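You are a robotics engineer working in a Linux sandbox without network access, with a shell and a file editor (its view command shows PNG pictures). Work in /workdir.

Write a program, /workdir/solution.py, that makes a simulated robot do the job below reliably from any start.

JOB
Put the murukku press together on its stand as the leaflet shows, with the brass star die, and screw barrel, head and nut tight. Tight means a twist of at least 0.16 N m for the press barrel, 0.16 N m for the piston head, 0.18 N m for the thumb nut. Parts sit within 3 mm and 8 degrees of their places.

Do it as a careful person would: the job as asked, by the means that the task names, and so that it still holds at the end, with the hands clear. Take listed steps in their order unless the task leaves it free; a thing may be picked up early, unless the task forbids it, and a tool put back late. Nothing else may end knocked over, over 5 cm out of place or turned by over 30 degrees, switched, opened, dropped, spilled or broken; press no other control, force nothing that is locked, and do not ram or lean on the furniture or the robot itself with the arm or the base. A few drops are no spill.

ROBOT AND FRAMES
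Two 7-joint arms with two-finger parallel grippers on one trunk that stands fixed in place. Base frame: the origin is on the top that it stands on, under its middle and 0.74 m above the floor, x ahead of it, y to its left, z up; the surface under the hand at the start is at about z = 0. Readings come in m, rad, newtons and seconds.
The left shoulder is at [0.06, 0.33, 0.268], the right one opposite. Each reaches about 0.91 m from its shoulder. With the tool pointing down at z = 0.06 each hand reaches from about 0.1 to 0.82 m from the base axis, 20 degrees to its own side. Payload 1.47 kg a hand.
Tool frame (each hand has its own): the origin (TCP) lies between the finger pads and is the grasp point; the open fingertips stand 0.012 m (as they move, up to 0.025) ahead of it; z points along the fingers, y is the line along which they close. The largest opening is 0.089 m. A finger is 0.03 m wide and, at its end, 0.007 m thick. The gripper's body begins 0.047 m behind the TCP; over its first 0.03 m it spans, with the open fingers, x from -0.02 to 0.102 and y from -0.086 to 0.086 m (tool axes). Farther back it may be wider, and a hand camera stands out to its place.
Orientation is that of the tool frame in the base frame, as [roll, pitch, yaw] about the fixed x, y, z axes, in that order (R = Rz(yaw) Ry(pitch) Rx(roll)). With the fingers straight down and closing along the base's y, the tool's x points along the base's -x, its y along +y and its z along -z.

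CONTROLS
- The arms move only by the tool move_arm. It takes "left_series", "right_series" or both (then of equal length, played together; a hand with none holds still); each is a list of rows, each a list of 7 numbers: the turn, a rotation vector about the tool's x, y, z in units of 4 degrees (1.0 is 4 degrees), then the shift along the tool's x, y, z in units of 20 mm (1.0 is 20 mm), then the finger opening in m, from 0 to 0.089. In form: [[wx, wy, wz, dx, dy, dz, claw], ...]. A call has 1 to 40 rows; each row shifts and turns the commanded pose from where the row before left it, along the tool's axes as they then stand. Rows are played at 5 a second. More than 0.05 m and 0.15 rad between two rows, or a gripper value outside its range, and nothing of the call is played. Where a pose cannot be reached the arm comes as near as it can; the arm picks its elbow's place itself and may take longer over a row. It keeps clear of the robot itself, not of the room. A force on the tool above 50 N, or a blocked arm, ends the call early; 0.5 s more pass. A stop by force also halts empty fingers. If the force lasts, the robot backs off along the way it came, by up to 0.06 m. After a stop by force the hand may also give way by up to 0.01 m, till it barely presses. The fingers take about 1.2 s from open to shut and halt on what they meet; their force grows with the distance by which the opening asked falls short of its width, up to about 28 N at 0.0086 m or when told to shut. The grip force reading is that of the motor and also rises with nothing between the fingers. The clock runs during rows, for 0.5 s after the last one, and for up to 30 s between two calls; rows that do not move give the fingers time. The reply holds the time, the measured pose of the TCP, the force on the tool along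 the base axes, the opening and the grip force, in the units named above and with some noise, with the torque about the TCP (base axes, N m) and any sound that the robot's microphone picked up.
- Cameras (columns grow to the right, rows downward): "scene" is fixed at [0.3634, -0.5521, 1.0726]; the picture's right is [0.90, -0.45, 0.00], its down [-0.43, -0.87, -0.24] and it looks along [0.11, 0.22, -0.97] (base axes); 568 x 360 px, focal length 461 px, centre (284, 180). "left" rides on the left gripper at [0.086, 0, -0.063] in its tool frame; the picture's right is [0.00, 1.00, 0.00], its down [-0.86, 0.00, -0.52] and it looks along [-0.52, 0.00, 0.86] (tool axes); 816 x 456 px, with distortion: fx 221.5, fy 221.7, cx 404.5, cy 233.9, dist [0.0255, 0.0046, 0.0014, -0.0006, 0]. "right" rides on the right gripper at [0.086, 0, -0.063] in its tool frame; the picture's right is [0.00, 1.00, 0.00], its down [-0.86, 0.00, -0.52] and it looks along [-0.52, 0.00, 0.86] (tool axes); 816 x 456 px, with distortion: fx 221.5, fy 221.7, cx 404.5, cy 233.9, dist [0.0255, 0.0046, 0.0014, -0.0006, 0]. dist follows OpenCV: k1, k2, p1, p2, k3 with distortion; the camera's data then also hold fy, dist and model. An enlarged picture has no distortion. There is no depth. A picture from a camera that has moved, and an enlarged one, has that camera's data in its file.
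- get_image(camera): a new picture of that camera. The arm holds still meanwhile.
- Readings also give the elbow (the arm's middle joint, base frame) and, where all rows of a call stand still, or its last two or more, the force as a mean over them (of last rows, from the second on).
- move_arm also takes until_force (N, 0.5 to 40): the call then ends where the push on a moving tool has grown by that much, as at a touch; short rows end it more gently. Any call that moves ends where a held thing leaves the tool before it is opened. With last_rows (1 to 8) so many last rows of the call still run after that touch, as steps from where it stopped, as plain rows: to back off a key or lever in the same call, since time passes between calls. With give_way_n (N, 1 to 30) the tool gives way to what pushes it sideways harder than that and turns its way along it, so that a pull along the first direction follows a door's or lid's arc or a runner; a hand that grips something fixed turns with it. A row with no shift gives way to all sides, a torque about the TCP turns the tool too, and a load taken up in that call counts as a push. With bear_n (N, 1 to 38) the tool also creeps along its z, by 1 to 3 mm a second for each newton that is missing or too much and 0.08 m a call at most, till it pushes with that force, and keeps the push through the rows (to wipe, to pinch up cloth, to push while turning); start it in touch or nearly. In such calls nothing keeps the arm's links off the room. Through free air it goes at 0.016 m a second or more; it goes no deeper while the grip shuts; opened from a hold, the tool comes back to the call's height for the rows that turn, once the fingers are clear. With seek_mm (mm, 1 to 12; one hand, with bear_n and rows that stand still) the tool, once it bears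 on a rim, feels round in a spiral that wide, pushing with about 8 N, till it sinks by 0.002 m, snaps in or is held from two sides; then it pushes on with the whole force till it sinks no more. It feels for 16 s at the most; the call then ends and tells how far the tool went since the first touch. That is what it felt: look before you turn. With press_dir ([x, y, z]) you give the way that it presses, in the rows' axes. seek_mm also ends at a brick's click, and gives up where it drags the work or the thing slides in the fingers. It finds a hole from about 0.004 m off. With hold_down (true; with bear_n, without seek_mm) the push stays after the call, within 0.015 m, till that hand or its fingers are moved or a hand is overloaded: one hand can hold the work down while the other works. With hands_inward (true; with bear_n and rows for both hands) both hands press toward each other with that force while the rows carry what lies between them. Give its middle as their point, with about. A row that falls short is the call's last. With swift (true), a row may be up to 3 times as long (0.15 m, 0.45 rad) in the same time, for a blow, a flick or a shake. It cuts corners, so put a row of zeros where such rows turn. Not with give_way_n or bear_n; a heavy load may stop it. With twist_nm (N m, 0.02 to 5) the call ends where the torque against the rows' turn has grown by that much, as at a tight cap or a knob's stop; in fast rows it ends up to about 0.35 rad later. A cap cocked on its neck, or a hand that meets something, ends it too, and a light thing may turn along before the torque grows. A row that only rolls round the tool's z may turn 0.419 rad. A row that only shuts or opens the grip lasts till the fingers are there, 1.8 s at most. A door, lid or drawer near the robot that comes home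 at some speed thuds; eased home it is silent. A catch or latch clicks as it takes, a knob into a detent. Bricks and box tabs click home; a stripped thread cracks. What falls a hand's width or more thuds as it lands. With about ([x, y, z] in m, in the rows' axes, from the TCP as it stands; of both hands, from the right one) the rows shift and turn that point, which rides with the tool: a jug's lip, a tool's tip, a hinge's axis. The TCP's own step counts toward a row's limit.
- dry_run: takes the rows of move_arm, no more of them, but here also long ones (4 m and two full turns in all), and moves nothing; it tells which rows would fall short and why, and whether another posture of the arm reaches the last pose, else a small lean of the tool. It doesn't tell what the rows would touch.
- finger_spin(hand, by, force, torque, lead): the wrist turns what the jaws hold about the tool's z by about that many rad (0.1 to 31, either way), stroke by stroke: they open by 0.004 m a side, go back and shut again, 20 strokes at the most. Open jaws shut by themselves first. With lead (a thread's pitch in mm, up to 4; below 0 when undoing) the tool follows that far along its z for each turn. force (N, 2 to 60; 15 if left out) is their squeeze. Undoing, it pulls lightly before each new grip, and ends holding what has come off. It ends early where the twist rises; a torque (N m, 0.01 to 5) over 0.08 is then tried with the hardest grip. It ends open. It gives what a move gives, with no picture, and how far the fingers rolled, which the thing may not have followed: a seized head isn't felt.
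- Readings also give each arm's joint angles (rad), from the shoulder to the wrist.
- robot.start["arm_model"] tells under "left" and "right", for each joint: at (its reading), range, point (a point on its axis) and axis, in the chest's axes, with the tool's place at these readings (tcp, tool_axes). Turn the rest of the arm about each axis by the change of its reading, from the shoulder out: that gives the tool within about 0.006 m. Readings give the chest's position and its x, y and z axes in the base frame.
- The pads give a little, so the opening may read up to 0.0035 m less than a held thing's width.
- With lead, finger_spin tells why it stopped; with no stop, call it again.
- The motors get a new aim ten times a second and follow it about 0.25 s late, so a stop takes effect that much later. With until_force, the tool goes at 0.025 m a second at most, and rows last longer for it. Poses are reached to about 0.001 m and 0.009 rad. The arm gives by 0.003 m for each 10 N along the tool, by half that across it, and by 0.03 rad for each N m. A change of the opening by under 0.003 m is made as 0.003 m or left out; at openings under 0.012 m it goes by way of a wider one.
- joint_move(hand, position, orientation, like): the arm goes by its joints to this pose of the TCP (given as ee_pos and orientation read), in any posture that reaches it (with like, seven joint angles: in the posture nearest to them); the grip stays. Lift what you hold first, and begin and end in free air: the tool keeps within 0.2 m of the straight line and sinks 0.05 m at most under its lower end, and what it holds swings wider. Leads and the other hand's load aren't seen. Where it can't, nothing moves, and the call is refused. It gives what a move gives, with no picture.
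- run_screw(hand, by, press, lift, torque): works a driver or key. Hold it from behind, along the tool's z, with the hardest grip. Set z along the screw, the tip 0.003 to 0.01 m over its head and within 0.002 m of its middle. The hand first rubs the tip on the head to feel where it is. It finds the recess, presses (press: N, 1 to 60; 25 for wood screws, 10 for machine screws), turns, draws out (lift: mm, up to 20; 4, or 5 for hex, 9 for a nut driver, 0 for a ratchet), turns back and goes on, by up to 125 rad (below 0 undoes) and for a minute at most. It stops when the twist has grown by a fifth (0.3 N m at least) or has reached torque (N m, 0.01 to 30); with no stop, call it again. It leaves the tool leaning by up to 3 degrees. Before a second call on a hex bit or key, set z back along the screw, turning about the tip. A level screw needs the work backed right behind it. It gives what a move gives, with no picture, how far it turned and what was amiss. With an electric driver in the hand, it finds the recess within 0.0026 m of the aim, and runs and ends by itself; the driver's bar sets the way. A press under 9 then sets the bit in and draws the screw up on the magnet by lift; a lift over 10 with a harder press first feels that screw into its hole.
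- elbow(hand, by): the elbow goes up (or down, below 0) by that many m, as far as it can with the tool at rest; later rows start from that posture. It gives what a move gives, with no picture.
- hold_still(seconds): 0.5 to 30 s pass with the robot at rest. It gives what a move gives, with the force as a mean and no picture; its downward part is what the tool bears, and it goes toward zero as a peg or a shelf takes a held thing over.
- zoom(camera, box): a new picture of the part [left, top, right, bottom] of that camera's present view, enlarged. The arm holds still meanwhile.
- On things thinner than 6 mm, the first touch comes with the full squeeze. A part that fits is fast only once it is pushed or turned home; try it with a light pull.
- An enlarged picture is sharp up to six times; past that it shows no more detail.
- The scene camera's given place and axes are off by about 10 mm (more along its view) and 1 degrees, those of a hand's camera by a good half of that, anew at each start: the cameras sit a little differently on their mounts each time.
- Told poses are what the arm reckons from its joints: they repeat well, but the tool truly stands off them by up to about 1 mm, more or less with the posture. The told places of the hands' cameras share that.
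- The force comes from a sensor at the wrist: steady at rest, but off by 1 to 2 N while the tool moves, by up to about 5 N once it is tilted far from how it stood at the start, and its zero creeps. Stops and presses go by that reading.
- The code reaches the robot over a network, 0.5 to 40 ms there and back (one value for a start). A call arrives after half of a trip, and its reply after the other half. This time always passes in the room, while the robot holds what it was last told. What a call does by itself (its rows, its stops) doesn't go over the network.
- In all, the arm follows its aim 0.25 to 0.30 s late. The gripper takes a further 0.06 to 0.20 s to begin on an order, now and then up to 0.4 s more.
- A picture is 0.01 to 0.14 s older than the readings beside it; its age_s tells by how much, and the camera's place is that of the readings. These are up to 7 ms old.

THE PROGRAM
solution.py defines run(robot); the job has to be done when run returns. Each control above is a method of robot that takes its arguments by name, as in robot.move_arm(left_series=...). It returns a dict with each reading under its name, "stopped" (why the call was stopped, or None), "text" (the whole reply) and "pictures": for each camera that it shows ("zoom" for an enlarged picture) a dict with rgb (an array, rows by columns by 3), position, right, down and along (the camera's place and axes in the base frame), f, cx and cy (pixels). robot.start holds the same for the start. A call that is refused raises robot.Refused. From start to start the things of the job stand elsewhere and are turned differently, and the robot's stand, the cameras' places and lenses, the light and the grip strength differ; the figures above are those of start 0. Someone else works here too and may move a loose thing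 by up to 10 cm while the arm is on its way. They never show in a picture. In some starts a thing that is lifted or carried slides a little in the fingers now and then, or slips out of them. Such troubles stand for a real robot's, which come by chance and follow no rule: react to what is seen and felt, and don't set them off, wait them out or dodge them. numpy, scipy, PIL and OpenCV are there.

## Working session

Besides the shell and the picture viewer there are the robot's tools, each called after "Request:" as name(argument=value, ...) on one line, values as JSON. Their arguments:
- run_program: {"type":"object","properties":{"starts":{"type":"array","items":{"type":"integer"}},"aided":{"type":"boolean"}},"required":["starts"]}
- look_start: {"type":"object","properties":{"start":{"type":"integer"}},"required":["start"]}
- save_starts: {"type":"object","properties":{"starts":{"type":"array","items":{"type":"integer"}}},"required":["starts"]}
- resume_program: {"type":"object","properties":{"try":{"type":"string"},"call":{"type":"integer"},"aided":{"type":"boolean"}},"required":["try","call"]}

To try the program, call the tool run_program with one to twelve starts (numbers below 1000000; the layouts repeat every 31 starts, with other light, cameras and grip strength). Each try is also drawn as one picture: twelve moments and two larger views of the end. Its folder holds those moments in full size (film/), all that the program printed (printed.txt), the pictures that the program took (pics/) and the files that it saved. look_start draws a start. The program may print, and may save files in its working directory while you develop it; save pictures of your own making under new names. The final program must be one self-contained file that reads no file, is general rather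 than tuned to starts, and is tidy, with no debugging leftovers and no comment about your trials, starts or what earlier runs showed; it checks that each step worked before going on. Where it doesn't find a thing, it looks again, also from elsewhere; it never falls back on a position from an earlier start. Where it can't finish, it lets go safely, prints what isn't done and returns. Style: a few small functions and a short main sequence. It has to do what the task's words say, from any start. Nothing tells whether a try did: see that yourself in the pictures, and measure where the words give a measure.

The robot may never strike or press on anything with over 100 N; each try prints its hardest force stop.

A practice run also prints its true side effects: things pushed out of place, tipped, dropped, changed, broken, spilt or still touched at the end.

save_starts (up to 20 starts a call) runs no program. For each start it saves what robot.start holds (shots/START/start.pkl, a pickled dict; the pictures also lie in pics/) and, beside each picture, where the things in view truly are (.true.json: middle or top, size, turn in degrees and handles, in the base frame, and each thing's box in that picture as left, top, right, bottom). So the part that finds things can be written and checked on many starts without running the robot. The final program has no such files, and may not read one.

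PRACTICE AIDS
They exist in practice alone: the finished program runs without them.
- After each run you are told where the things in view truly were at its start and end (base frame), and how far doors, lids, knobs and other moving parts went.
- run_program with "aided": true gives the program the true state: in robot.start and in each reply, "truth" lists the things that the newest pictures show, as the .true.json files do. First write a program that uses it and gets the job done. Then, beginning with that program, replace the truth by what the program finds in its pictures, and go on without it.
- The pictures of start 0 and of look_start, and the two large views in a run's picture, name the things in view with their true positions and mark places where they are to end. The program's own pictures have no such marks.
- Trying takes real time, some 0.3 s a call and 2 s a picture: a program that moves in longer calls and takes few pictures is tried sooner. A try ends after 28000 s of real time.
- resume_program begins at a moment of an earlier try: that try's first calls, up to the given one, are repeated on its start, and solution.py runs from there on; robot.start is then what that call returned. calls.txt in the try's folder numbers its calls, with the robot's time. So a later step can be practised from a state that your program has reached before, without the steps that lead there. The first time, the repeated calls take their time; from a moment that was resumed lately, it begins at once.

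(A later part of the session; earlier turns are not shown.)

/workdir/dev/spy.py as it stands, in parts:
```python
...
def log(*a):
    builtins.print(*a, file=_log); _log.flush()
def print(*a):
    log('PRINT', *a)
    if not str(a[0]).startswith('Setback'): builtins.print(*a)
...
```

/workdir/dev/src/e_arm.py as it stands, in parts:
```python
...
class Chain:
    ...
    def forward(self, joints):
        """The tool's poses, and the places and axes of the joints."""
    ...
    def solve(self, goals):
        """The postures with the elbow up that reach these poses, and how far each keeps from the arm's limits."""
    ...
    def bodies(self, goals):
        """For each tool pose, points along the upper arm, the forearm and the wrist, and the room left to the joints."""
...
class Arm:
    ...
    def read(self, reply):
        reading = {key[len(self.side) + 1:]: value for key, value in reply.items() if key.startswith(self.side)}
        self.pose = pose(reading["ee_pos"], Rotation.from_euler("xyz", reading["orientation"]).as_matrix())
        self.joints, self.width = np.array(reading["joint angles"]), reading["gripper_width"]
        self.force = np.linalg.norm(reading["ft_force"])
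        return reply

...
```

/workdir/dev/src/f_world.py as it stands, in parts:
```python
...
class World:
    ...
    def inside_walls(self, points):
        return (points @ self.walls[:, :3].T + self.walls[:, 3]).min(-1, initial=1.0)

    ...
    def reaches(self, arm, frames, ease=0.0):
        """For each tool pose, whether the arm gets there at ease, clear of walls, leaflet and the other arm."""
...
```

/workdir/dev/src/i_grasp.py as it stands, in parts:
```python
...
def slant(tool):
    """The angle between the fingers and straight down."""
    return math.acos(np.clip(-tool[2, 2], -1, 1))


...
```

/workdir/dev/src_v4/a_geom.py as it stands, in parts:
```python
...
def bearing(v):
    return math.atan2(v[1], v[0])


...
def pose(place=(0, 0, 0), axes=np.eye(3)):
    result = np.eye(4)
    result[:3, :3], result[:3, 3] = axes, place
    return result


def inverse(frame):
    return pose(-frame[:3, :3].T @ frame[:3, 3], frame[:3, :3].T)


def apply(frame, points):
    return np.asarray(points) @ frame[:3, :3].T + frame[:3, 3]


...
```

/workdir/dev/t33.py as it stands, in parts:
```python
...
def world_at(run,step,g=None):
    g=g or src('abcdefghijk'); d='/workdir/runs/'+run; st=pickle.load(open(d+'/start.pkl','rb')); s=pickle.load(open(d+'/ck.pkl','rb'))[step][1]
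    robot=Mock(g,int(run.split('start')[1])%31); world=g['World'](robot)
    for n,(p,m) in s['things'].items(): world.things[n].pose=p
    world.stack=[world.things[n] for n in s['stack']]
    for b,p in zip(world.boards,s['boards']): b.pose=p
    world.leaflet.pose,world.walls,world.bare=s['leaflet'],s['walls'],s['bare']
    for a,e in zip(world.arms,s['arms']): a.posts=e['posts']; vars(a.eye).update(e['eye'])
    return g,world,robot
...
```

```bash
cd /workdir; grep 'leant on\|was blocked' runs/036_start9/log.txt | cut -c1-330 | head -3; grep -l 'leant on' runs/*/log.txt; cat dev/mock.py | head -80; cat > dev/t50.py <<'E'
from t33 import *
g,w,r=world_at('040_start82',4); globals().update(g)
print(w.walls, w.leaflet.pose[:3,3], np.degrees(bearing(w.leaflet.pose[:3,0])))
arm=w.arms[1]
print('shoulders',[a.chain.shoulder for a in w.arms], apply(inverse(w.leaflet.pose),[a.chain.shoulder for a in w.arms]))
for q in ([1.7,-0.7,-0.4,2.8,-0.3,1.,-0.1],[1.9,-0.6,-0.5,2.8,-0.3,0.9,-0.4],[1.7,-0.7,-0.3,2.9,-0.3,1.,-0.5],[1.6,-0.8,-0.2,2.9,-0.2,1.,-0.5],[1.3,-0.5,0,2.7,0,0.9,.4]):
    f,p,a=arm.chain.forward(np.array([q])); print(q,f[0,:3,3].round(3)); print('  pivots in leaflet frame',apply(inverse(w.leaflet.pose),p[0])[[1,2,3,4,5]].round(3).tolist(), 'walls',w.inside_walls(p[0]).round(3))
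    j,room=arm.chain.solve(f); print('  model',j.round(2),room.round(2), w.inside_walls(arm.chain.bodies(f)[0][0]).round(2), w.reaches(arm,f))
E
cd dev; python t50.py
```

```text
  #621 move_a r {'n': 22, 'until_force': 3} t=1163 p=[0.11   0.2099 0.0431] tilt=50.9 yaw=-30 f=[0.5 1.  0.6] tq=[-0.13  0.02  0.13] w=0.0000 g=22 q=[ 3.1 -2.  -1.6  2.  -1.4  1.  -0.8] the right forearm leant on something, up to 34 N | hardest press of base, trunk or arm so far: 33 N
  #622 move_a r {'n': 22, 'until_force': 2} t=1166 p=[0.1086 0.2102 0.0438] tilt=51.0 yaw=-30 f=[0.1 1.  0.8] tq=[-0.15 -0.05  0.12] w=0.0000 g=22 q=[ 3.1 -2.  -1.6  2.  -1.4  1.  -0.8] the right forearm leant on something, up to 51 N | hardest press of base, trunk or arm so far: 51 N | stops so far: 1 | stopped in row 12 (right
  #623 move_a r {'n': 25, 'until_force': 6} t=1168 p=[0.106 0.211 0.045] tilt=50.8 yaw=-31 f=[0.4 1.  0.6] tq=[-0.13  0.    0.13] w=0.0000 g=22 q=[ 3.1 -2.  -1.6  2.  -1.4  1.  -0.8] right hand out of reach, approached as far as the arm can: row 6 (row 6: joint 1, 2 at its end (1 is at the shoulder); short by 0.003 m and 0.0 rad
runs/036_start9/log.txt
runs/040_start82/log.txt
"""Kinematic stand-in for the robot: no physics, no pictures."""
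from util import *
class Mock:
    class Refused(Exception): pass
    def __init__(s, g, start):
        s.g=g; s.start=load(start); s.t=0; s.calls=0; s.pics=0; s.dry=0; s.dryfail=0
        R=g['Rotation']; chest=g['pose'](s.start['chest position'],np.transpose(s.start['chest axes']))
        s.ch={k:g['Chain'](s.start['arm_model'][k],chest) for k in('left','right')}
        s.P={k:g['pose'](s.start[k+'_ee_pos'],R.from_euler('xyz',s.start[k+'_orientation']).as_matrix()) for k in s.ch}
        s.q={k:np.array(s.start[k+'_joint angles']) for k in s.ch}; s.w={k:0.089 for k in s.ch}
        s.mount={k:g['inverse'](s.P[k])@g['pose'](p['position'],np.c_[p['right'],p['down'],p['along']]) for k,p in s.start['pictures'].items() if k in s.ch}
        s.held={}; s.track=[]
    def ik(s,side,q,G):
        g=s.g; ch=s.ch[side]; q=q.copy()
        for _ in range(30):
            F,pv,ax=ch.forward(q[None]); F,pv,ax=F[0],pv[0],ax[0]
            m=np.r_[G[:3,3]-F[:3,3],0.2*g['turn_vector'](G[:3,:3]@F[:3,:3].T)]
            if np.linalg.norm(m)<2e-4: return q,True
            J=np.c_[np.cross(ax,F[:3,3]-pv),0.2*ax]; W=J*np.array([1,1,.2,1,.5,1,1])[:,None]
            st=W@np.linalg.solve(J.T@W+2e-4*np.eye(6),m)
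            N=np.eye(7)-W@np.linalg.solve(J.T@W+2e-4*np.eye(6),J.T)
            q=np.clip(q+st/max(1,abs(st).max()/.4)+N@(np.array([0,0,-.15,0,0,0,0])*q),ch.limits[:,0]+.02,ch.limits[:,1]-.02)
        return q,np.linalg.norm(m)<2e-3
    def body(s,side,q,P):
        pv=s.ch[side].forward(q[None])[1][0]
        return np.vstack([np.linspace(pv[1],pv[3],6),np.linspace(pv[3],pv[5],6),np.linspace(P[:3,3],s.g['apply'](P,[0,0,-.3]),6)])
    def sim(s,side,rows,long=False):
        g=s.g; P=s.P[side].copy(); q=s.q[side]; why=None; o='left' if side=='right' else 'right'; B=s.body(o,s.q[o],s.P[o]); path=[]
        if not 1<=len(rows)<=40: raise s.Refused('rows %d'%len(rows))
        for i,r in enumerate(rows):
            w=np.radians(4)*np.array(r[:3]); d=0.02*np.array(r[3:6])
            if not long and (np.linalg.norm(d)>.05 or (np.linalg.norm(w)>.15 and (np.linalg.norm(w[:2])>1e-3 or abs(w[2])>.419))): raise s.Refused('long row')
            n=int(max(1,np.ceil(np.linalg.norm(d)/.05),np.ceil(np.linalg.norm(w)/.3)))
            for k in range(1,n+1):
                Q=P@g['pose'](d*k/n,g['turn'](w*k/n)); q,ok=s.ik(side,q,Q)
                if not ok: why=why or 'limits row %d q=%s'%(i,q.round(1))
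                A=s.body(side,q,Q)
                if np.linalg.norm(A[:,None]-B,axis=2).min()<0.06: why=why or 'other arm'
                path.append((Q,q))
            P=Q
        return P,q,why,path
    def reply(s,**k):
        r=dict(stopped=None,text='',time=s.t,pictures={})
        for a in s.ch:
            r.update({a+'_ee_pos':s.P[a][:3,3].copy(),a+'_orientation':s.g['Rotation'].from_matrix(s.P[a][:3,:3]).as_euler('xyz'),a+'_joint angles':s.q[a],a+'_gripper_width':s.w[a],a+'_gripper_force':0,a+'_ft_force':np.zeros(3),a+'_torque':np.zeros(3)})
        r.update(k); s.calls+=1; return r
    def move_arm(s,**k):
        side='left' if 'left_series' in k else 'right'; rows=k[side+'_series']
        P,q,why,path=s.sim(side,rows)
        if why: print('   MOCK falls short',side,why,P[:3,3])
        s.track+=[(side,)+p for p in path]
        s.P[side],s.q[side]=P,q; s.w[side]=max(rows[-1][6],s.held.get(side,0)); s.t+=.2*len(rows)+.5
        return s.reply()
    def dry_run(s,**k):
        side='left' if 'left_series' in k else 'right'; why=s.sim(side,k[side+'_series'],True)[2]; s.dry+=1; s.dryfail+=bool(why)
        return s.reply(text='would fall short '+why if why else 'ok')
    def hold_still(s,seconds): s.t+=seconds; return s.reply()
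    def pic(s,camera):
        p=dict(s.start['pictures'][camera]); s.pics+=1; p['rgb']=p['rgb'][:8,:8]; p.pop('dist',0)
        if camera in s.ch:
            C=s.P[camera]@s.mount[camera]; p.update(position=C[:3,3],right=C[:3,0],down=C[:3,1],along=C[:3,2])
        return p
    def get_image(s,camera): return s.reply(pictures={camera:s.pic(camera)})
    def zoom(s,camera,box): return s.reply(pictures={'zoom':s.pic(camera)})
[[-0.6998  0.7143  0.      0.4905]
 [ 0.7143  0.6998  0.      0.3521]
 [-0.7143 -0.6998  0.      1.0879]] [ 0.5319 -0.0157  0.    ] -135.97612800000002
shoulders [array([0.0598, 0.3299, 0.2681]), array([ 0.06  , -0.3301,  0.2681])] [[ 0.0993 -0.5766  0.2681]
 [ 0.5578 -0.1019  0.2681]]
[1.7, -0.7, -0.4, 2.8, -0.3, 1.0, -0.1] [ 0.133 -0.066  0.163]
  pivots in leaflet frame [[0.558, -0.102, 0.268], [0.67, 0.05, 0.492], [0.632, 0.032, 0.523], [0.38, -0.184, 0.408], [0.38, -0.184, 0.408]] walls [0.164 0.164 0.05  0.079 0.293 0.293 0.348]
  model [[ 1.3  -0.65 -0.    2.81  0.01  0.96 -0.35]] [0.25] [0.16 0.14 0.12 0.09 0.07 0.05 0.05 0.1  0.16 0.22 0.27 0.31 0.35 0.35 0.35 0.35 0.35 0.35] [False]
[1.9, -0.6, -0.5, 2.8, -0.3, 0.9, -0.4] [ 0.095 -0.048  0.138]
  pivots in leaflet frame [[0.558, -0.102, 0.268], [0.628, 0.048, 0.51], [0.589, 0.024, 0.536], [0.379, -0.212, 0.384], [0.379, -0.212, 0.384]] walls [0.164 0.164 0.063 0.087 0.322 0.322 0.384]
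  model [[ 1.42 -0.54 -0.    2.81  0.05  0.87 -0.68]] [0.25] [0.16 0.15 0.13 0.11 0.1  0.08 0.08 0.13 0.18 0.23 0.28 0.33 0.38 0.38 0.38 0.38 0.39 0.39] [ True]
[1.7, -0.7, -0.3, 2.9, -0.3, 1.0, -0.5] [ 0.108 -0.097  0.13 ]
  pivots in leaflet frame [[0.558, -0.102, 0.268], [0.67, 0.05, 0.492], [0.635, 0.028, 0.525], [0.409, -0.199, 0.381], [0.409, -0.199, 0.381]] walls [0.164 0.164 0.05  0.083 0.308 0.308 0.358]
  model [[ 1.42 -0.68  0.    2.91 -0.08  0.97 -0.68]] [0.15] [0.16 0.14 0.12 0.1  0.07 0.05 0.05 0.1  0.15 0.2  0.25 0.3  0.36 0.36 0.36 0.36 0.35 0.35] [False]
[1.6, -0.8, -0.2, 2.9, -0.2, 1.0, -0.5] [ 0.105 -0.086  0.157]
  pivots in leaflet frame [[0.558, -0.102, 0.268], [0.699, 0.053, 0.472], [0.668, 0.034, 0.509], [0.42, -0.191, 0.401], [0.42, -0.191, 0.401]] walls [0.164 0.164 0.021 0.053 0.301 0.301 0.355]
  model [[ 1.41 -0.79  0.    2.9  -0.03  0.98 -0.64]] [0.16] [0.16 0.14 0.11 0.08 0.05 0.03 0.03 0.08 0.13 0.19 0.24 0.29 0.35 0.35 0.35 0.36 0.36 0.36] [False]
[1.3, -0.5, 0, 2.7, 0, 0.9, 0.4] [ 0.144 -0.027  0.168]
  pivots in leaflet frame [[0.558, -0.102, 0.268], [0.679, -0.031, 0.525], [0.639, -0.054, 0.55], [0.361, -0.218, 0.412], [0.361, -0.218, 0.412]] walls [0.164 0.164 0.042 0.082 0.327 0.327 0.367]
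  model [[ 1.3 -0.5 -0.   2.7 -0.   0.9  0.4]] [0.36] [0.16 0.15 0.13 0.12 0.1  0.08 0.08 0.14 0.19 0.25 0.29 0.33 0.36 0.37 0.37 0.37 0.37 0.37] [ True]
```

```bash
cd /workdir/dev; head -c 900 ../runs/040_start82/calls.txt; echo; cat > t51.py <<'E'
from t33 import *
import glob,re,sys,os
g=src('abcdefghijk')
for d in sorted(glob.glob('/workdir/runs/03[2-9]_*')+glob.glob('/workdir/runs/04*')):
    rn=os.path.basename(d)
    try: g,w,r=world_at(rn,0,g)
    except Exception as e: continue
    globals().update(g); out=[]
    for side,arm in zip('lr',w.arms):
        Q=np.array([[float(x) for x in m.split()] for m in re.findall(r'#\d+ move_a %s .*? q=\[([^\]]*)\]'%side,open(d+'/log.txt').read())])
        if not len(Q): continue
        F,P,A=arm.chain.forward(Q); dist=P[:,3]@w.walls[:,:3].T+w.walls[:,3]
        J,room=arm.chain.solve(F); dev=np.linalg.norm(arm.chain.forward(J)[1][:,3]-P[:,3],axis=1)
        sh=w.walls[:,:3]@arm.chain.shoulder+w.walls[:,3]
        out.append('%s sh %.2f %.2f elb %.2f %.2f dev %.2f/%.2f'%(side,sh[0],sh[1:].min(),dist[:,0].min(),dist[:,1:].min(),np.percentile(dev,90),dev.max()))
    print(rn,'L%d'%(int(rn.split('start')[1])%31),' | '.join(out).replace('0.','.'))
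E
python t51.py
```

```text
1 3.4 s move_arm
2 6.0 s move_arm
3 6.3 s dry_run
4 9.2 s move_arm
5 9.3 s zoom
6 9.5 s dry_run
7 16.4 s move_arm
8 16.5 s zoom
9 16.8 s dry_run
10 20.2 s move_arm
11 20.2 s zoom
12 20.4 s dry_run
13 27.4 s move_arm
14 27.4 s zoom
15 27.9 s dry_run
16 33.2 s move_arm
17 33.3 s zoom
18 33.5 s dry_run
19 40.9 s move_arm
20 40.9 s zoom
21 41.3 s dry_run
22 44.0 s move_arm
23 44.0 s zoom
24 44.3 s dry_run
25 50.6 s move_arm
26 50.7 s zoom
27 51.1 s dry_run
28 53.7 s move_arm
29 53.7 s zoom
30 54.0 s dry_run
31 60.4 s move_arm
32 60.4 s zoom
33 60.6 s dry_run
34 65.4 s move_arm
35 65.5 s zoom
36 65.7 s dry_run
37 72.0 s move_arm
38 72.1 s zoom
39 102.1 s dry_run
40 105.7 s move_arm
41 105.7 s zoom
42 106.1 s dry_run
43 111.8 s move_arm
44 111.9 s zoom
45 117.4 s dry_run
46 121.8 s move_arm
47 121.8 s zoom
48 122.7 s move_arm
49 126.1 s move_arm
50 128.0 s move_arm
51 129.4 s move_arm
52 131.6
032_start0 L0 l sh .20 .25 elb .16 .15 dev .04/.08 | r sh .70 .69 elb .48 .44 dev .06/.39
032_start1 L1 l sh .73 .62 elb .52 .40 dev .13/.28 | r sh .27 .15 elb .31 .06 dev .03/.03
032_start11 L11 l sh .67 .60 elb .49 .41 dev .03/.18 | r sh .18 .16 elb .21 .07 dev .03/.03
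032_start13 L13 l sh .53 .35 elb .36 .18 dev .10/.22 | r sh .55 .43 elb .45 .18 dev .16/.30
032_start18 L18 l sh .63 .54 elb .37 .28 dev .24/.38 | r sh .63 .24 elb .47 .20 dev .20/.27
032_start4 L4 l sh .60 .43 elb .41 .15 dev .20/.57 | r sh .57 .35 elb .35 .06 dev .22/.54
032_start6 L6 l sh .23 .25 elb .18 .13 dev .12/.18 | r sh .69 .72 elb .40 .51 dev .05/.27
032_start8 L8 l sh .20 .25 elb .17 .11 dev .08/.18 | r sh .69 .70 elb .42 .44 dev .06/.32
035_start1 L1 l sh .73 .62 elb .51 .37 dev .18/.38 | r sh .27 .15 elb .23 .06 dev .03/.05
035_start11 L11 l sh .67 .60 elb .46 .33 dev .31/.44 | r sh .18 .16 elb .14 .07 dev .09/.09
035_start12 L12 l sh .67 .32 elb .50 .21 dev .07/.19 | r sh .69 .46 elb .55 .33 dev .07/.13
035_start20 L20 l sh .68 .63 elb .51 .41 dev .12/.21 | r sh .22 .16 elb .16 .06 dev .06/.07
035_start23 L23 l sh .56 .32 elb .43 .07 dev .08/.24 | r sh .59 .46 elb .44 .22 dev .13/.32
035_start4 L4 l sh .60 .43 elb .47 .33 dev .12/.18 | r sh .57 .35 elb .45 .12 dev .05/.26
035_start5 L5 l sh .58 .29 elb .31 .14 dev .15/.27 | r sh .56 .49 elb .48 .29 dev .24/.32
035_start8 L8 l sh .20 .25 elb .20 .11 dev .16/.18 | r sh .69 .70 elb .47 .44 dev .10/.32
036_start10 L10 l sh .62 .43 elb .46 .27 dev .08/.21 | r sh .63 .35 elb .40 .07 dev .19/.55
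036_start14 L14 l sh .53 .43 elb .38 .33 dev .09/.28 | r sh .61 .35 elb .45 .21 dev .05/.12
036_start7 L7 l sh .18 .25 elb .19 .12 dev .17/.18 | r sh .66 .70 elb .40 .46 dev .08/.31
036_start9 L9 l sh .63 .39 elb .41 .10 dev .22/.45 | r sh .64 .39 elb .35 .10 dev .19/.52
038_start46 L15 l sh .57 .42 elb .36 .33 dev .09/.22 | r sh .58 .36 elb .47 .17 dev .12/.23
038_start47 L16 l sh .59 .41 elb .51 .33 dev .09/.12 | r sh .60 .37 elb .33 .19 dev .24/.33
038_start48 L17 l sh .63 .60 elb .40 .31 dev .16/.34 | r sh .59 .18 elb .41 .15 dev .13/.22
038_start50 L19 l sh .24 .25 elb .20 .14 dev .04/.18 | r sh .70 .72 elb .52 .47 dev .04/.31
038_start52 L21 l sh .21 .25 elb .15 .13 dev .04/.18 | r sh .67 .72 elb .48 .46 dev .23/.35
038_start53 L22 l sh .53 .33 elb .38 .23 dev .08/.14 | r sh .54 .45 elb .43 .29 dev .07/.22
039_start55 L24 l sh .68 .66 elb .45 .38 dev .08/.40 | r sh .68 .15 elb .47 .07 dev .09/.16
039_start56 L25 l sh .58 .42 elb .43 .18 dev .09/.30 | r sh .57 .36 elb .44 .15 dev .12/.26
039_start57 L26 l sh .24 .25 elb .14 .15 dev .07/.18 | r sh .71 .71 elb .51 .46 dev .17/.40
039_start58 L27 l sh .24 .25 elb .19 .15 dev .15/.22 | r sh .72 .71 elb .43 .62 dev .06/.25
039_start60 L29 l sh .30 .25 elb .12 .14 dev .12/.20 | r sh .74 .74 elb .51 .51 dev .24/.32
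039_start61 L30 l sh .26 .25 elb .19 .14 dev .15/.22 | r sh .73 .72 elb .49 .47 dev .04/.30
039_start63 L1 l sh .72 .62 elb .50 .37 dev .18/.31 | r sh .25 .16 elb .19 .06 dev .04/.05
039_start65 L3 l sh .63 .61 elb .50 .32 dev .32/.41 | r sh .63 .17 elb .43 -.02 dev .11/.22
039_start66 L4 l sh .60 .45 elb .47 .33 dev .09/.12 | r sh .57 .33 elb .46 .11 dev .06/.26
039_start67 L5 l sh .59 .30 elb .40 .17 dev .07/.24 | r sh .55 .49 elb .47 .32 dev .12/.18
039_start70 L8 l sh .20 .25 elb .08 .13 dev .11/.18 | r sh .68 .70 elb .46 .47 dev .07/.29
039_start73 L11 l sh .68 .60 elb .49 .38 dev .14/.24 | r sh .19 .16 elb .16 .07 dev .03/.03
040_start56 L25 l sh .58 .42 elb .43 .16 dev .10/.32 | r sh .57 .36 elb .47 .17 dev .12/.23
040_start60 L29 l sh .30 .25 elb .19 .17 dev .19/.22 | r sh .74 .74 elb .49 .52 dev .09/.32
040_start65 L3 l sh .63 .61 elb .40 .32 dev .27/.40 | r sh .63 .17 elb .44 -.02 dev .10/.22
040_start73 L11 l sh .68 .60 elb .52 .40 dev .18/.37 | r sh .19 .16 elb .14 .07 dev .05/.09
040_start74 L12 l sh .68 .34 elb .50 .25 dev .08/.11 | r sh .69 .44 elb .54 .38 dev .04/.13
040_start75 L13 l sh .55 .38 elb .38 .33 dev .13/.34 | r sh .54 .40 elb .43 .23 dev .16/.26
040_start76 L14 l sh .52 .44 elb .46 .25 dev .16/.44 | r sh .59 .35 elb .34 .15 dev .28/.37
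040_start80 L18 l sh .63 .56 elb .38 .30 dev .24/.37 | r sh .62 .22 elb .41 .17 dev .18/.19
040_start82 L20 l sh .68 .63 elb .45 .37 dev .26/.34 | r sh .21 .16 elb .06 .05 dev .08/.10
040_start85 L23 l sh .56 .32 elb .30 .21 dev .14/.30 | r sh .60 .46 elb .46 .33 dev .05/.21
040_start90 L28 l sh .26 .25 elb .20 .00 dev .15/.32 | r sh .73 .71 elb .48 .48 dev .32/.35
040_start91 L29 l sh .29 .25 elb .24 .11 dev .18/.26 | r sh .74 .73 elb .50 .48 dev .13/.36
```

```bash
cd /workdir/dev; cat > t52.py <<'E'
from t33 import *
import glob,re,sys,os
g=src('abcdefghijk')
for rn,side in [a.split(':') for a in sys.argv[1:]]:
    g,w,r=world_at(rn,0,g); globals().update(g); arm=w.arms[side=='r']; last=None
    for m in re.finditer(r'#(\d+) move_a %s \{\'n\': (\d+).*? q=\[([^\]]*)\]'%side,open('/workdir/runs/'+rn+'/log.txt').read()):
        q=np.array([[float(x) for x in m[3].split()]]); F,P,A=arm.chain.forward(q); J,room=arm.chain.solve(F); E=arm.chain.forward(J)[1][0,3]; dev=np.linalg.norm(E-P[0,3])
        if last is None or abs(dev-last)>0.06:
            print(m[1],'n',m[2],'p',F[0,:3,3].round(2),'slant %.0f'%np.degrees(slant(F[0])),'q',q[0],'model',J[0].round(1),'dev %.2f z %.2f'%(dev,P[0,3,2])); last=dev
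    print(arm.chain.limits.round(2).tolist())
E
python t52.py 040_start82:l 040_start90:r 040_start90:l | sed 's/  */ /g'; grep -l "elbow" *.py | head
```

```text
1 n 9 p [0.32 0.35 0.54] slant 4 q [ 1.1 -0.6 -0.5 1.5 -0.4 2.2 -2.7] model [ 0. -0.5 0. 1.5 -0.1 2.1 3.1] dev 0.13 z 0.54
4 n 12 p [0.55 0.38 0.28] slant 0 q [ 1.1 0.2 -1.3 1.8 0.2 1.3 -2.9] model [-0.1 0.1 0. 1.8 0. 1.3 -2.7] dev 0.05 z 0.55
7 n 32 p [0.66 0.42 0.29] slant 5 q [ 0.7 0.9 -1.5 1.3 0.9 1.6 -0.1] model [-0.1 0.4 -0. 1.4 -0. 1.3 0.4] dev 0.16 z 0.45
13 n 32 p [0.48 0.24 0.27] slant 1 q [ 1.5 1.3 -2.1 2. 1.1 1.9 1.7] model [ 0.2 -0.2 0. 2.1 0. 1.2 2.6] dev 0.34 z 0.37
19 n 34 p [0.29 0.07 0.28] slant 1 q [ 1.9 -0.7 -0.8 2.3 -0.5 1.4 -0.8] model [ 0.9 -0.4 -0. 2.3 -0. 1.3 -1.3] dev 0.17 z 0.52
22 n 10 p [ 0.11 -0.13 0.27] slant 2 q [ 2.2 -0.1 -0.7 2. -0.1 1.2 -0.8] model [ 1.5 -0.1 -0. 2. -0. 1.2 -0.9] dev 0.02 z 0.56
28 n 10 p [0.32 0.17 0.26] slant 4 q [ 1.3 -0.8 -0.6 2.5 -0.4 1.3 2.5] model [ 0.5 -0.6 0. 2.5 0.1 1.2 2.1] dev 0.15 z 0.50
31 n 29 p [0.3 0.1 0.14] slant 5 q [ 2. -1. -1.2 2.6 -0.9 1.2 0.4] model [ 0.7 -0.4 -0. 2.7 0.1 0.8 -0.4] dev 0.27 z 0.44
37 n 29 p [0.41 0.13 0.15] slant 2 q [ 1.9 -0.6 -1.3 2.4 -0.7 1. 1.3] model [ 0.5 -0.1 0. 2.4 0. 0.8 0.8] dev 0.17 z 0.52
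46 n 16 p [0.58 0.39 0.1 ] slant 36 q [ 1.6 -0.9 -1.9 2.3 -1.4 0.3 0.3] model [-0.2 0.2 0.1 2.3 1.4 0.3 -1.8] dev 0.25 z 0.44
59 n 5 p [0.52 0.21 0.09] slant 53 q [ 2.4 -1.3 -1.9 1.4 -0.4 1.7 1.1] model [-0. 0.8 0.1 1.4 0.4 1.7 0.5] dev 0.18 z 0.33
64 n 32 p [0.3 0.1 0.14] slant 3 q [ 2.1 -1.2 -1.2 2.6 -1.1 1.4 -0.8] model [ 0.7 -0.4 -0. 2.7 0. 0.8 -1.7] dev 0.32 z 0.39
70 n 26 p [0.49 0.36 0.12] slant 4 q [ 1.7 -0.8 -1.6 2.2 -0.9 1.2 2.4] model [-0.1 0.1 -0. 2.3 -0. 0.8 1.8] dev 0.21 z 0.47
77 n 14 p [0.52 0.36 0.05] slant 3 q [ 1.8 -1.1 -1.7 2.2 -1.3 1.2 0.7] model [-0. 0.3 -0. 2.3 -0.1 0.5 -0.1] dev 0.28 z 0.39
155 n 8 p [0.31 0.13 0.15] slant 3 q [ 1.5 -0.5 -0.8 2.6 -0.4 1. 2.9] model [ 0.7 -0.4 0. 2.6 0. 0.9 2.6] dev 0.11 z 0.54
158 n 36 p [0.31 0.13 0.11] slant 5 q [ 2. -1.1 -1.3 2.6 -1. 1.3 -1.9] model [ 0.6 -0.3 -0. 2.7 0.1 0.8 -2.8] dev 0.30 z 0.41
161 n 14 p [0.32 0.14 0.12] slant 0 q [ 1.2 -0.4 -0.6 2.7 -0.3 0.8 2.7] model [ 0.6 -0.3 -0. 2.7 0. 0.8 2.5] dev 0.07 z 0.55
163 n 36 p [0.33 0.13 0.12] slant 2 q [ 1.9 -0.8 -1.2 2.6 -0.9 1.1 -2. ] model [ 0.7 -0.3 0. 2.7 -0.1 0.7 -2.6] dev 0.22 z 0.49
166 n 14 p [0.32 0.11 0.12] slant 3 q [ 1. -0.3 -0.3 2.7 -0.2 0.7 2.6] model [ 0.7 -0.3 0. 2.7 -0.1 0.7 2.5] dev 0.03 z 0.56
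168 n 36 p [0.3 0.14 0.1 ] slant 5 q [ 1.7 -0.6 -1.1 2.7 -0.6 0.9 -2.2] model [ 0.6 -0.3 -0. 2.7 0.1 0.8 -2.7] dev 0.16 z 0.52
172 n 14 p [0.32 0.12 0.12] slant 3 q [ 0.8 -0.3 -0.1 2.7 -0.1 0.7 2.6] model [ 0.7 -0.3 0. 2.7 -0.1 0.7 2.6] dev 0.01 z 0.56
240 n 18 p [0.31 0.35 0.54] slant 3 q [ 1. -0.6 -0.5 1.5 -0.3 2.2 0.5] model [-0.1 -0.5 -0. 1.5 0. 2.1 0. ] dev 0.13 z 0.54
279 n 14 p [0.32 0.13 0.18] slant 1 q [ 1.2 -0.5 -0.5 2.6 -0.3 1. 0.6] model [ 0.7 -0.4 -0. 2.6 -0. 1. 0.4] dev 0.07 z 0.55
282 n 29 p [0.33 0.12 0.19] slant 2 q [ 1.8 -0.8 -1. 2.5 -0.7 1.2 -1.9] model [ 0.7 -0.4 0. 2.5 0. 1. -2.5] dev 0.20 z 0.49
289 n 12 p [ 0.29 -0.23 0.18] slant 1 q [ 1.7 0.6 -0.7 1.5 0.4 1.2 -2. ] model [ 1.2 0.5 0. 1.5 0. 1.1 -1.8] dev 0.07 z 0.49
292 n 40 p [ 0.29 -0.11 0.23] slant 3 q [ 2.4 0.7 -1.6 1.9 0.7 1.3 1.7] model [ 1.1 0.1 -0. 1.9 -0. 1.1 2.2] dev 0.18 z 0.49
296 n 33 p [ 0.27 -0.23 0.15] slant 2 q [ 1.8 0.7 -0.8 1.5 0.5 1.2 -0.7] model [ 1.2 0.5 -0. 1.5 -0. 1.1 -0.4] dev 0.09 z 0.47
328 n 14 p [0.29 0.12 0.11] slant 4 q [ 1. -0.3 -0.3 2.7 -0.1 0.8 2.6] model [ 0.7 -0.3 -0. 2.7 0. 0.8 2.5] dev 0.03 z 0.56
330 n 36 p [0.32 0.12 0.14] slant 1 q [ 1.7 -0.6 -1. 2.6 -0.6 1. -2.2] model [ 0.7 -0.3 -0. 2.6 -0. 0.9 -2.7] dev 0.15 z 0.53
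333 n 14 p [0.3 0.13 0.11] slant 4 q [ 0.8 -0.3 -0.1 2.7 -0.1 0.8 2.6] model [ 0.7 -0.3 0. 2.7 -0.1 0.8 2.6] dev 0.01 z 0.56
335 n 36 p [0.34 0.11 0.16] slant 4 q [ 1.5 -0.5 -0.8 2.6 -0.5 0.9 -2.4] model [ 0.7 -0.4 -0. 2.6 -0. 0.8 -2.8] dev 0.11 z 0.54
339 n 14 p [0.3 0.13 0.11] slant 3 q [ 0.7 -0.3 0. 2.7 0. 0.8 2.5] model [ 0.7 -0.3 0. 2.7 0. 0.8 2.5] dev 0.00 z 0.56
341 n 36 p [0.32 0.14 0.12] slant 3 q [ 1.3 -0.4 -0.7 2.7 -0.3 0.8 -2.5] model [ 0.6 -0.3 -0. 2.7 0.1 0.8 -2.8] dev 0.08 z 0.55
450 n 30 p [ 0.09 -0.08 0.15] slant 3 q [ 1.3 -0.1 0.2 2.4 0. 0.8 0.4] model [ 1.5 -0.1 -0. 2.4 -0. 0.8 0.4] dev 0.01 z 0.56
515 n 36 p [0.31 0.12 0.17] slant 2 q [ 1.3 -0.5 -0.6 2.6 -0.3 1. -2.4] model [ 0.7 -0.4 0. 2.6 0. 1. -2.7] dev 0.09 z 0.55
549 n 36 p [0.31 0.13 0.17] slant 4 q [ 0.9 -0.4 -0.2 2.6 -0.1 1. -2.6] model [ 0.7 -0.4 -0. 2.6 -0. 1. -2.7] dev 0.02 z 0.56
552 n 14 p [0.28 0.12 0.16] slant 7 q [-0. -0.5 0.7 2.6 0.4 1.1 2.2] model [ 0.7 -0.4 0. 2.6 0.1 1. 2.5] dev 0.10 z 0.54
573 n 24 p [0.36 0.11 0.24] slant 4 q [ 0.4 -0.3 0.2 2.3 0.1 1.2 -0.2] model [ 0.6 -0.3 0. 2.3 0. 1.2 -0.1] dev 0.02 z 0.56
582 n 15 p [0.31 0.13 0.23] slant 0 q [ 0.1 -0.6 0.5 2.5 0.3 1.2 1. ] model [ 0.7 -0.5 0. 2.5 0. 1.2 1.3] dev 0.09 z 0.54
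638 n 26 p [0.24 0.13 0.53] slant 4 q [ 0.6 -0.4 0.1 1.5 0.1 2.1 -0.1] model [ 0.8 -0.4 -0. 1.5 0.1 2.1 -0. ] dev 0.02 z 0.56
[[-3.05, 3.05], [-2.02, 2.06], [-3.05, 3.05], [-0.05, 3.16], [-3.05, 3.05], [-1.66, 3.11], [-3.05, 3.05]]
2 n 7 p [ 0.31 -0.4 0.55] slant 2 q [-0.9 -0.5 0.3 1.5 0.2 2.1 2.6] model [-0.3 -0.5 -0. 1.5 0. 2.1 2.8] dev 0.07 z 0.55
33 n 26 p [ 0.42 -0.13 0.15] slant 2 q [ 0.6 -0.1 -0.1 2.4 -0. 0.8 -0.3] model [ 0.5 -0.1 0. 2.4 0. 0.8 -0.3] dev 0.00 z 0.56
43 n 16 p [ 0.31 -0.39 0.55] slant 2 q [ 0.4 -0.5 -0.3 1.5 -0.2 2.1 0.3] model [-0.2 -0.5 0. 1.5 -0. 2.1 0.1] dev 0.07 z 0.55
83 n 5 p [ 0.29 -0. 0.15] slant 33 q [ 0.4 0.1 0.3 2.2 0.5 1.2 -1.4] model [ 0.6 0.1 0. 2.2 0.5 1.2 -1.4] dev 0.01 z 0.55
85 n 13 p [0.14 0.06 0.29] slant 5 q [ 0.7 -0.4 0.6 2.2 0.2 1.2 -1.8] model [ 1.4 -0.3 -0. 2.2 -0.1 1.2 -1.6] dev 0.07 z 0.55
117 n 11 p [ 0.29 -0.4 0.56] slant 2 q [-0.3 -0.5 0. 1.5 0. 2.1 -0. ] model [-0.3 -0.5 0. 1.5 0. 2.1 -0. ] dev 0.00 z 0.55
181 n 12 p [0.16 0.04 0.15] slant 3 q [ 0.4 -0.3 0.9 2.5 0.3 0.8 0.1] model [ 1.3 -0.2 -0. 2.5 -0. 0.8 0.4] dev 0.07 z 0.56
223 n 17 p [ 0.42 -0.14 0.09] slant 2 q [-0.2 0. 0.7 2.5 -0. 0.6 -0. ] model [ 0.5 -0. 0. 2.5 -0. 0.6 0. ] dev 0.00 z 0.56
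236 n 8 p [ 0.25 -0.15 0.18] slant 5 q [ 0.3 -0.8 0.4 2.8 0.4 1.1 -0.4] model [ 0.7 -0.7 -0. 2.8 0.1 1. -0.1] dev 0.09 z 0.51
239 n 26 p [ 0.25 -0.13 0.18] slant 2 q [ 0.8 -0.7 -0. 2.8 -0. 1. -2.4] model [ 0.8 -0.7 0. 2.8 0. 1. -2.4] dev 0.00 z 0.53
242 n 23 p [ 0.27 -0.17 0.18] slant 5 q [ 0.2 -0.8 0.4 2.8 0.4 1.1 -0.3] model [ 0.6 -0.7 -0. 2.8 0.1 1. -0. ] dev 0.09 z 0.51
249 n 9 p [ 0.44 -0.16 0.15] slant 2 q [-0.1 -0.1 0.5 2.4 0.1 0.8 -0.1] model [ 0.4 -0.1 0. 2.4 0. 0.8 -0. ] dev 0.01 z 0.56
345 n 29 p [ 0.37 -0.32 0.19] slant 2 q [ 0.7 -0.6 -0.6 2.6 -0.4 1.1 -0.4] model [ 0. -0.5 -0. 2.6 -0. 1. -0.7] dev 0.10 z 0.53
355 n 11 p [ 0.42 -0.19 0.2 ] slant 4 q [ 0.8 -0.2 -0.4 2.3 -0.1 1.1 0. ] model [ 0.4 -0.2 -0. 2.3 -0. 1.1 -0.1] dev 0.02 z 0.56
439 n 20 p [ 0.3 -0.34 0.08] slant 4 q [ 0.4 -0.6 -0.6 3. -0.4 0.7 0.2] model [-0.1 -0.5 -0. 3. 0.1 0.7 -0.2] dev 0.08 z 0.53
447 n 10 p [ 0.41 -0.15 0.21] slant 4 q [ 0.8 -0.2 -0.3 2.3 -0.1 1.1 0.3] model [ 0.5 -0.2 -0. 2.3 -0. 1.1 0.2] dev 0.02 z 0.57
454 n 10 p [ 0.33 -0.35 0.14] slant 2 q [ 0.6 -0.7 -0.7 2.8 -0.5 1. -2.2] model [-0.1 -0.6 -0. 2.8 0. 0.9 -2.6] dev 0.13 z 0.52
457 n 26 p [ 0.35 -0.32 0.15] slant 3 q [ 0.2 -0.6 -0.2 2.8 -0.1 0.9 -0.2] model [ 0. -0.6 -0. 2.8 0. 0.9 -0.3] dev 0.03 z 0.54
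485 n 26 p [ 0.65 -0.4 0.14] slant 3 q [ 0.7 0.8 -1.1 1.6 0.7 1.2 -0.1] model [-0.1 0.5 -0. 1.6 -0.1 1. 0.4] dev 0.14 z 0.46
495 n 22 p [ 0.42 -0.16 0.19] slant 2 q [ 2.1 0.8 -1.9 2.3 0.8 1.3 0.4] model [ 0.4 -0.2 0. 2.4 0. 1. 1. ] dev 0.22 z 0.48
505 n 13 p [ 0.66 -0.33 0.14] slant 3 q [ 0.8 0.8 -1.1 1.6 0.8 1.2 -0.2] model [-0. 0.5 0. 1.6 0. 1. 0.2] dev 0.14 z 0.46
508 n 25 p [ 0.62 -0.37 0.11] slant 6 q [ 0.5 0.6 -0.7 1.7 0.4 1.1 -2.6] model [-0.1 0.5 -0. 1.7 -0. 1. -2.3] dev 0.08 z 0.49
513 n 1 p [ 0.62 -0.33 0.05] slant 4 q [ 0.8 0.9 -1. 1.7 0.8 1.1 -0.5] model [ 0. 0.6 -0. 1.7 -0. 0.9 0. ] dev 0.15 z 0.43
532 n 8 p [ 0.43 -0.18 0.22] slant 4 q [ 2.7 0.3 -2.4 2.3 0.3 1.1 -2.9] model [ 0.4 -0.2 0. 2.3 0.1 1.1 -2.7] dev 0.06 z 0.56
535 n 36 p [ 0.42 -0.11 0.19] slant 1 q [ 2. 1.2 -1.9 2.2 1.1 1.6 1.7] model [ 0.6 -0.1 0. 2.3 0. 1. 2.5] dev 0.32 z 0.39
539 n 14 p [ 0.41 -0.11 0.2 ] slant 2 q [ 2.7 0.3 -2.2 2.3 0.3 1. -2.9] model [ 0.6 -0.2 0. 2.3 0. 1. -2.7] dev 0.07 z 0.56
541 n 36 p [ 0.44 -0.14 0.19] slant 1 q [ 1.9 1.2 -1.9 2.2 1.1 1.6 1.7] model [ 0.5 -0.1 0. 2.3 0. 1. 2.5] dev 0.32 z 0.39
544 n 14 p [ 0.43 -0.14 0.2 ] slant 2 q [ 2.6 0.3 -2.2 2.3 0.3 1. -2.9] model [ 0.5 -0.2 0. 2.3 0. 1. -2.7] dev 0.07 z 0.56
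546 n 36 p [ 0.44 -0.14 0.19] slant 1 q [ 1.9 1.2 -1.9 2.2 1.1 1.6 1.7] model [ 0.5 -0.1 0. 2.3 0. 1. 2.5] dev 0.32 z 0.39
550 n 14 p [ 0.43 -0.14 0.2 ] slant 2 q [ 2.6 0.3 -2.2 2.3 0.3 1. -2.9] model [ 0.5 -0.2 0. 2.3 0. 1. -2.7] dev 0.07 z 0.56
552 n 36 p [ 0.44 -0.14 0.19] slant 1 q [ 1.9 1.2 -1.9 2.2 1.1 1.6 1.7] model [ 0.5 -0.1 0. 2.3 0. 1. 2.5] dev 0.32 z 0.39
555 n 14 p [ 0.43 -0.14 0.2 ] slant 2 q [ 2.6 0.3 -2.2 2.3 0.3 1. -2.9] model [ 0.5 -0.2 0. 2.3 0. 1. -2.7] dev 0.07 z 0.56
557 n 36 p [ 0.44 -0.14 0.19] slant 1 q [ 1.9 1.2 -1.9 2.2 1.1 1.6 1.7] model [ 0.5 -0.1 0. 2.3 0. 1. 2.5] dev 0.32 z 0.39
561 n 14 p [ 0.43 -0.14 0.2 ] slant 2 q [ 2.6 0.3 -2.2 2.3 0.3 1. -2.9] model [ 0.5 -0.2 0. 2.3 0. 1. -2.7] dev 0.07 z 0.56
563 n 36 p [ 0.44 -0.14 0.19] slant 1 q [ 1.9 1.2 -1.9 2.2 1.1 1.6 1.7] model [ 0.5 -0.1 0. 2.3 0. 1. 2.5] dev 0.32 z 0.39
566 n 14 p [ 0.43 -0.14 0.2 ] slant 2 q [ 2.6 0.3 -2.2 2.3 0.3 1. -2.9] model [ 0.5 -0.2 0. 2.3 0. 1. -2.7] dev 0.07 z 0.56
568 n 36 p [ 0.44 -0.14 0.19] slant 1 q [ 1.9 1.2 -1.9 2.2 1.1 1.6 1.7] model [ 0.5 -0.1 0. 2.3 0. 1. 2.5] dev 0.32 z 0.39
572 n 14 p [ 0.43 -0.14 0.2 ] slant 2 q [ 2.6 0.3 -2.2 2.3 0.3 1. -2.9] model [ 0.5 -0.2 0. 2.3 0. 1. -2.7] dev 0.07 z 0.56
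574 n 36 p [ 0.43 -0.17 0.2 ] slant 1 q [ 2.3 0.5 -2. 2.3 0.5 1.1 -1.8] model [ 0.4 -0.2 -0. 2.3 -0. 1. -1.4] dev 0.13 z 0.54
593 n 35 p [ 0.44 -0.15 0.28] slant 6 q [ 1.9 1.2 -2.1 2.1 1. 1.7 -0.3] model [ 0.5 -0.3 -0. 2.2 -0.1 1.1 0.6] dev 0.32 z 0.40
596 n 19 p [ 0.24 -0.17 0.55] slant 3 q [ 2.2 0.8 -2.6 1.4 0.5 2.4 -0.8] model [ 0.7 -0.4 0. 1.5 -0. 2.2 0.1] dev 0.22 z 0.50
601 n 19 p [ 0.4 -0.14 0.21] slant 4 q [ 1.9 1.3 -2. 2.2 1.1 1.8 -0.1] model [ 0.5 -0.2 0. 2.3 0.1 1.1 0.7] dev 0.35 z 0.37
660 n 20 p [ 0.25 -0.18 0.55] slant 4 q [ 1.9 0.9 -2.7 1.4 0.7 2.5 -1. ] model [ 0.7 -0.5 -0. 1.5 0. 2.1 0. ] dev 0.26 z 0.49
[[-3.05, 3.05], [-2.02, 2.06], [-3.05, 3.05], [-0.05, 3.16], [-3.05, 3.05], [-1.66, 3.11], [-3.05, 3.05]]
1 n 10 p [0.24 0.17 0.56] slant 4 q [ 0.6 -0.5 0.1 1.5 0. 2.1 -2.5] model [ 0.8 -0.5 0. 1.5 -0.1 2.1 -2.4] dev 0.02 z 0.55
4 n 12 p [0.07 0.12 0.28] slant 2 q [ 0.6 -1.2 0.5 2.6 0.5 1.7 -1.8] model [ 1.5 -1. -0. 2.6 0. 1.5 -1.2] dev 0.23 z 0.42
7 n 23 p [0.22 0.14 0.27] slant 0 q [-0.4 -1.3 0.7 2.5 0.7 1.8 -0.2] model [ 0.9 -0.8 -0. 2.6 0. 1.4 0.7] dev 0.32 z 0.39
10 n 13 p [ 0.32 -0.15 0.27] slant 2 q [-1. -0.8 1.6 1.6 0.8 1.5 -0.8] model [ 1.1 0.2 -0. 1.7 -0. 1.2 -0.3] dev 0.18 z 0.47
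13 n 32 p [ 0.29 -0.03 0.27] slant 1 q [-0.8 -1.2 1.1 2. 1. 1.8 1.8] model [ 1. -0.2 -0. 2.1 -0. 1.2 2.6] dev 0.32 z 0.40
16 n 27 p [0.15 0.1 0.54] slant 3 q [ 0.1 -0.6 0.5 1.5 0.3 2.2 -0.5] model [ 1.2 -0.5 0. 1.5 -0. 2.1 -0. ] dev 0.13 z 0.54
46 n 16 p [ 0.41 -0.2 0.26] slant 4 q [ 0.6 0.7 0.7 1.1 -0.5 1.5 -0.1] model [ 1. 0.6 -0. 1.1 -0.1 1.4 -0.3] dev 0.06 z 0.47
138 n 18 p [ 0.24 -0.14 0.07] slant 47 q [-0.9 -0.8 2. 2.6 -0.5 -0.8 1. ] model [ 1.4 0.4 -0.1 2.6 0.2 -0.7 0. ] dev 0.15 z 0.46
145 n 21 p [0.17 0.12 0.56] slant 2 q [ 1.1 -0.5 0. 1.5 0. 2.1 -0. ] model [ 1.1 -0.5 -0. 1.5 -0. 2.1 0. ] dev 0.00 z 0.55
[[-3.05, 3.05], [-2.02, 2.06], [-3.05, 3.05], [-0.05, 3.16], [-3.05, 3.05], [-1.66, 3.11], [-3.05, 3.05]]
t23.py
t24.py
```

```bash
cd /workdir/dev; cat > t53.py <<'E'
from t33 import *
import glob,re,sys,os
g=src('abcdefghijk')
for d in sorted(glob.glob('/workdir/runs/03[2-9]_*')+glob.glob('/workdir/runs/04*')):
    rn=os.path.basename(d)
    try: g,w,r=world_at(rn,0,g)
    except Exception as e: continue
    globals().update(g); out=[]
    for side,arm in zip('lr',w.arms):
        M=re.findall(r'#(\d+) move_a %s .*? q=\[([^\]]*)\]'%side,open(d+'/log.txt').read())
        Q=np.array([[float(x) for x in m[1].split()] for m in M])
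        if not len(Q): continue
        F,P,A=arm.chain.forward(Q); J,room=arm.chain.solve(F); E=arm.chain.forward(J)[1][:,3]; z=P[:,3,2]; i=z.argmin()
        limbs=np.concatenate([np.linspace(P[:,1],P[:,3],6,axis=1),np.linspace(P[:,3],P[:,5],6,axis=1)],1)[:,3:]
        lf=cKDTree(apply(w.leaflet.pose,w.leaflet.skin)).query(limbs)[0].min()
        if z.min()<0.3 or lf<0.12: out.append('%s zmin %.2f (#%s model %.2f slant %.0f wrist z %.2f) n<.3: %d leaflet %.2f'%(side,z[i],M[i][0],E[i,2],np.degrees(slant(F[i])),P[i,5,2],(z<.3).sum(),lf))
    if out: print(rn,' | '.join(out).replace('0.','.'))
E
python t53.py; grep -n 'LEAFLET' src/b_parts.py
```

```text
032_start0 r zmin .22 (#907 model .50 slant 58 wrist z .16) n<.3: 8 leaflet .18
032_start4 l zmin .17 (#1291 model .47 slant 5 wrist z .38) n<.3: 8 leaflet .18 | r zmin .19 (#1643 model .45 slant 5 wrist z .51) n<.3: 14 leaflet .23
035_start1 l zmin .22 (#218 model .50 slant 67 wrist z .18) n<.3: 5 leaflet .20
035_start11 l zmin .26 (#440 model .55 slant 2 wrist z .43) n<.3: 7 leaflet .22
035_start20 r zmin .52 (#210 model .52 slant 6 wrist z .40) n<.3: 0 leaflet .12
035_start5 l zmin .38 (#284 model .47 slant 28 wrist z .24) n<.3: 0 leaflet .11
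036_start10 r zmin .19 (#860 model .47 slant 2 wrist z .53) n<.3: 2 leaflet .18
036_start7 r zmin .34 (#215 model .37 slant 32 wrist z .25) n<.3: 0 leaflet .11
036_start9 l zmin .27 (#1224 model .48 slant 3 wrist z .52) n<.3: 5 leaflet .17 | r zmin .14 (#621 model .49 slant 52 wrist z .17) n<.3: 12 leaflet .20
039_start55 l zmin .30 (#50 model .31 slant 43 wrist z .34) n<.3: 1 leaflet .13
039_start65 l zmin .25 (#59 model .47 slant 49 wrist z .21) n<.3: 6 leaflet .21
039_start70 l zmin .30 (#104 model .30 slant 58 wrist z .18) n<.3: 0 leaflet .11
040_start56 l zmin .29 (#124 model .45 slant 1 wrist z .38) n<.3: 1 leaflet .24
040_start65 l zmin .28 (#61 model .42 slant 49 wrist z .21) n<.3: 2 leaflet .18
040_start76 l zmin .23 (#101 model .56 slant 61 wrist z .20) n<.3: 7 leaflet .24
76:LEAFLET = MM * np.vstack([box((-210, 210), (-97, 97), [0]), box((-210, 210), (43, 97), [265])])
```

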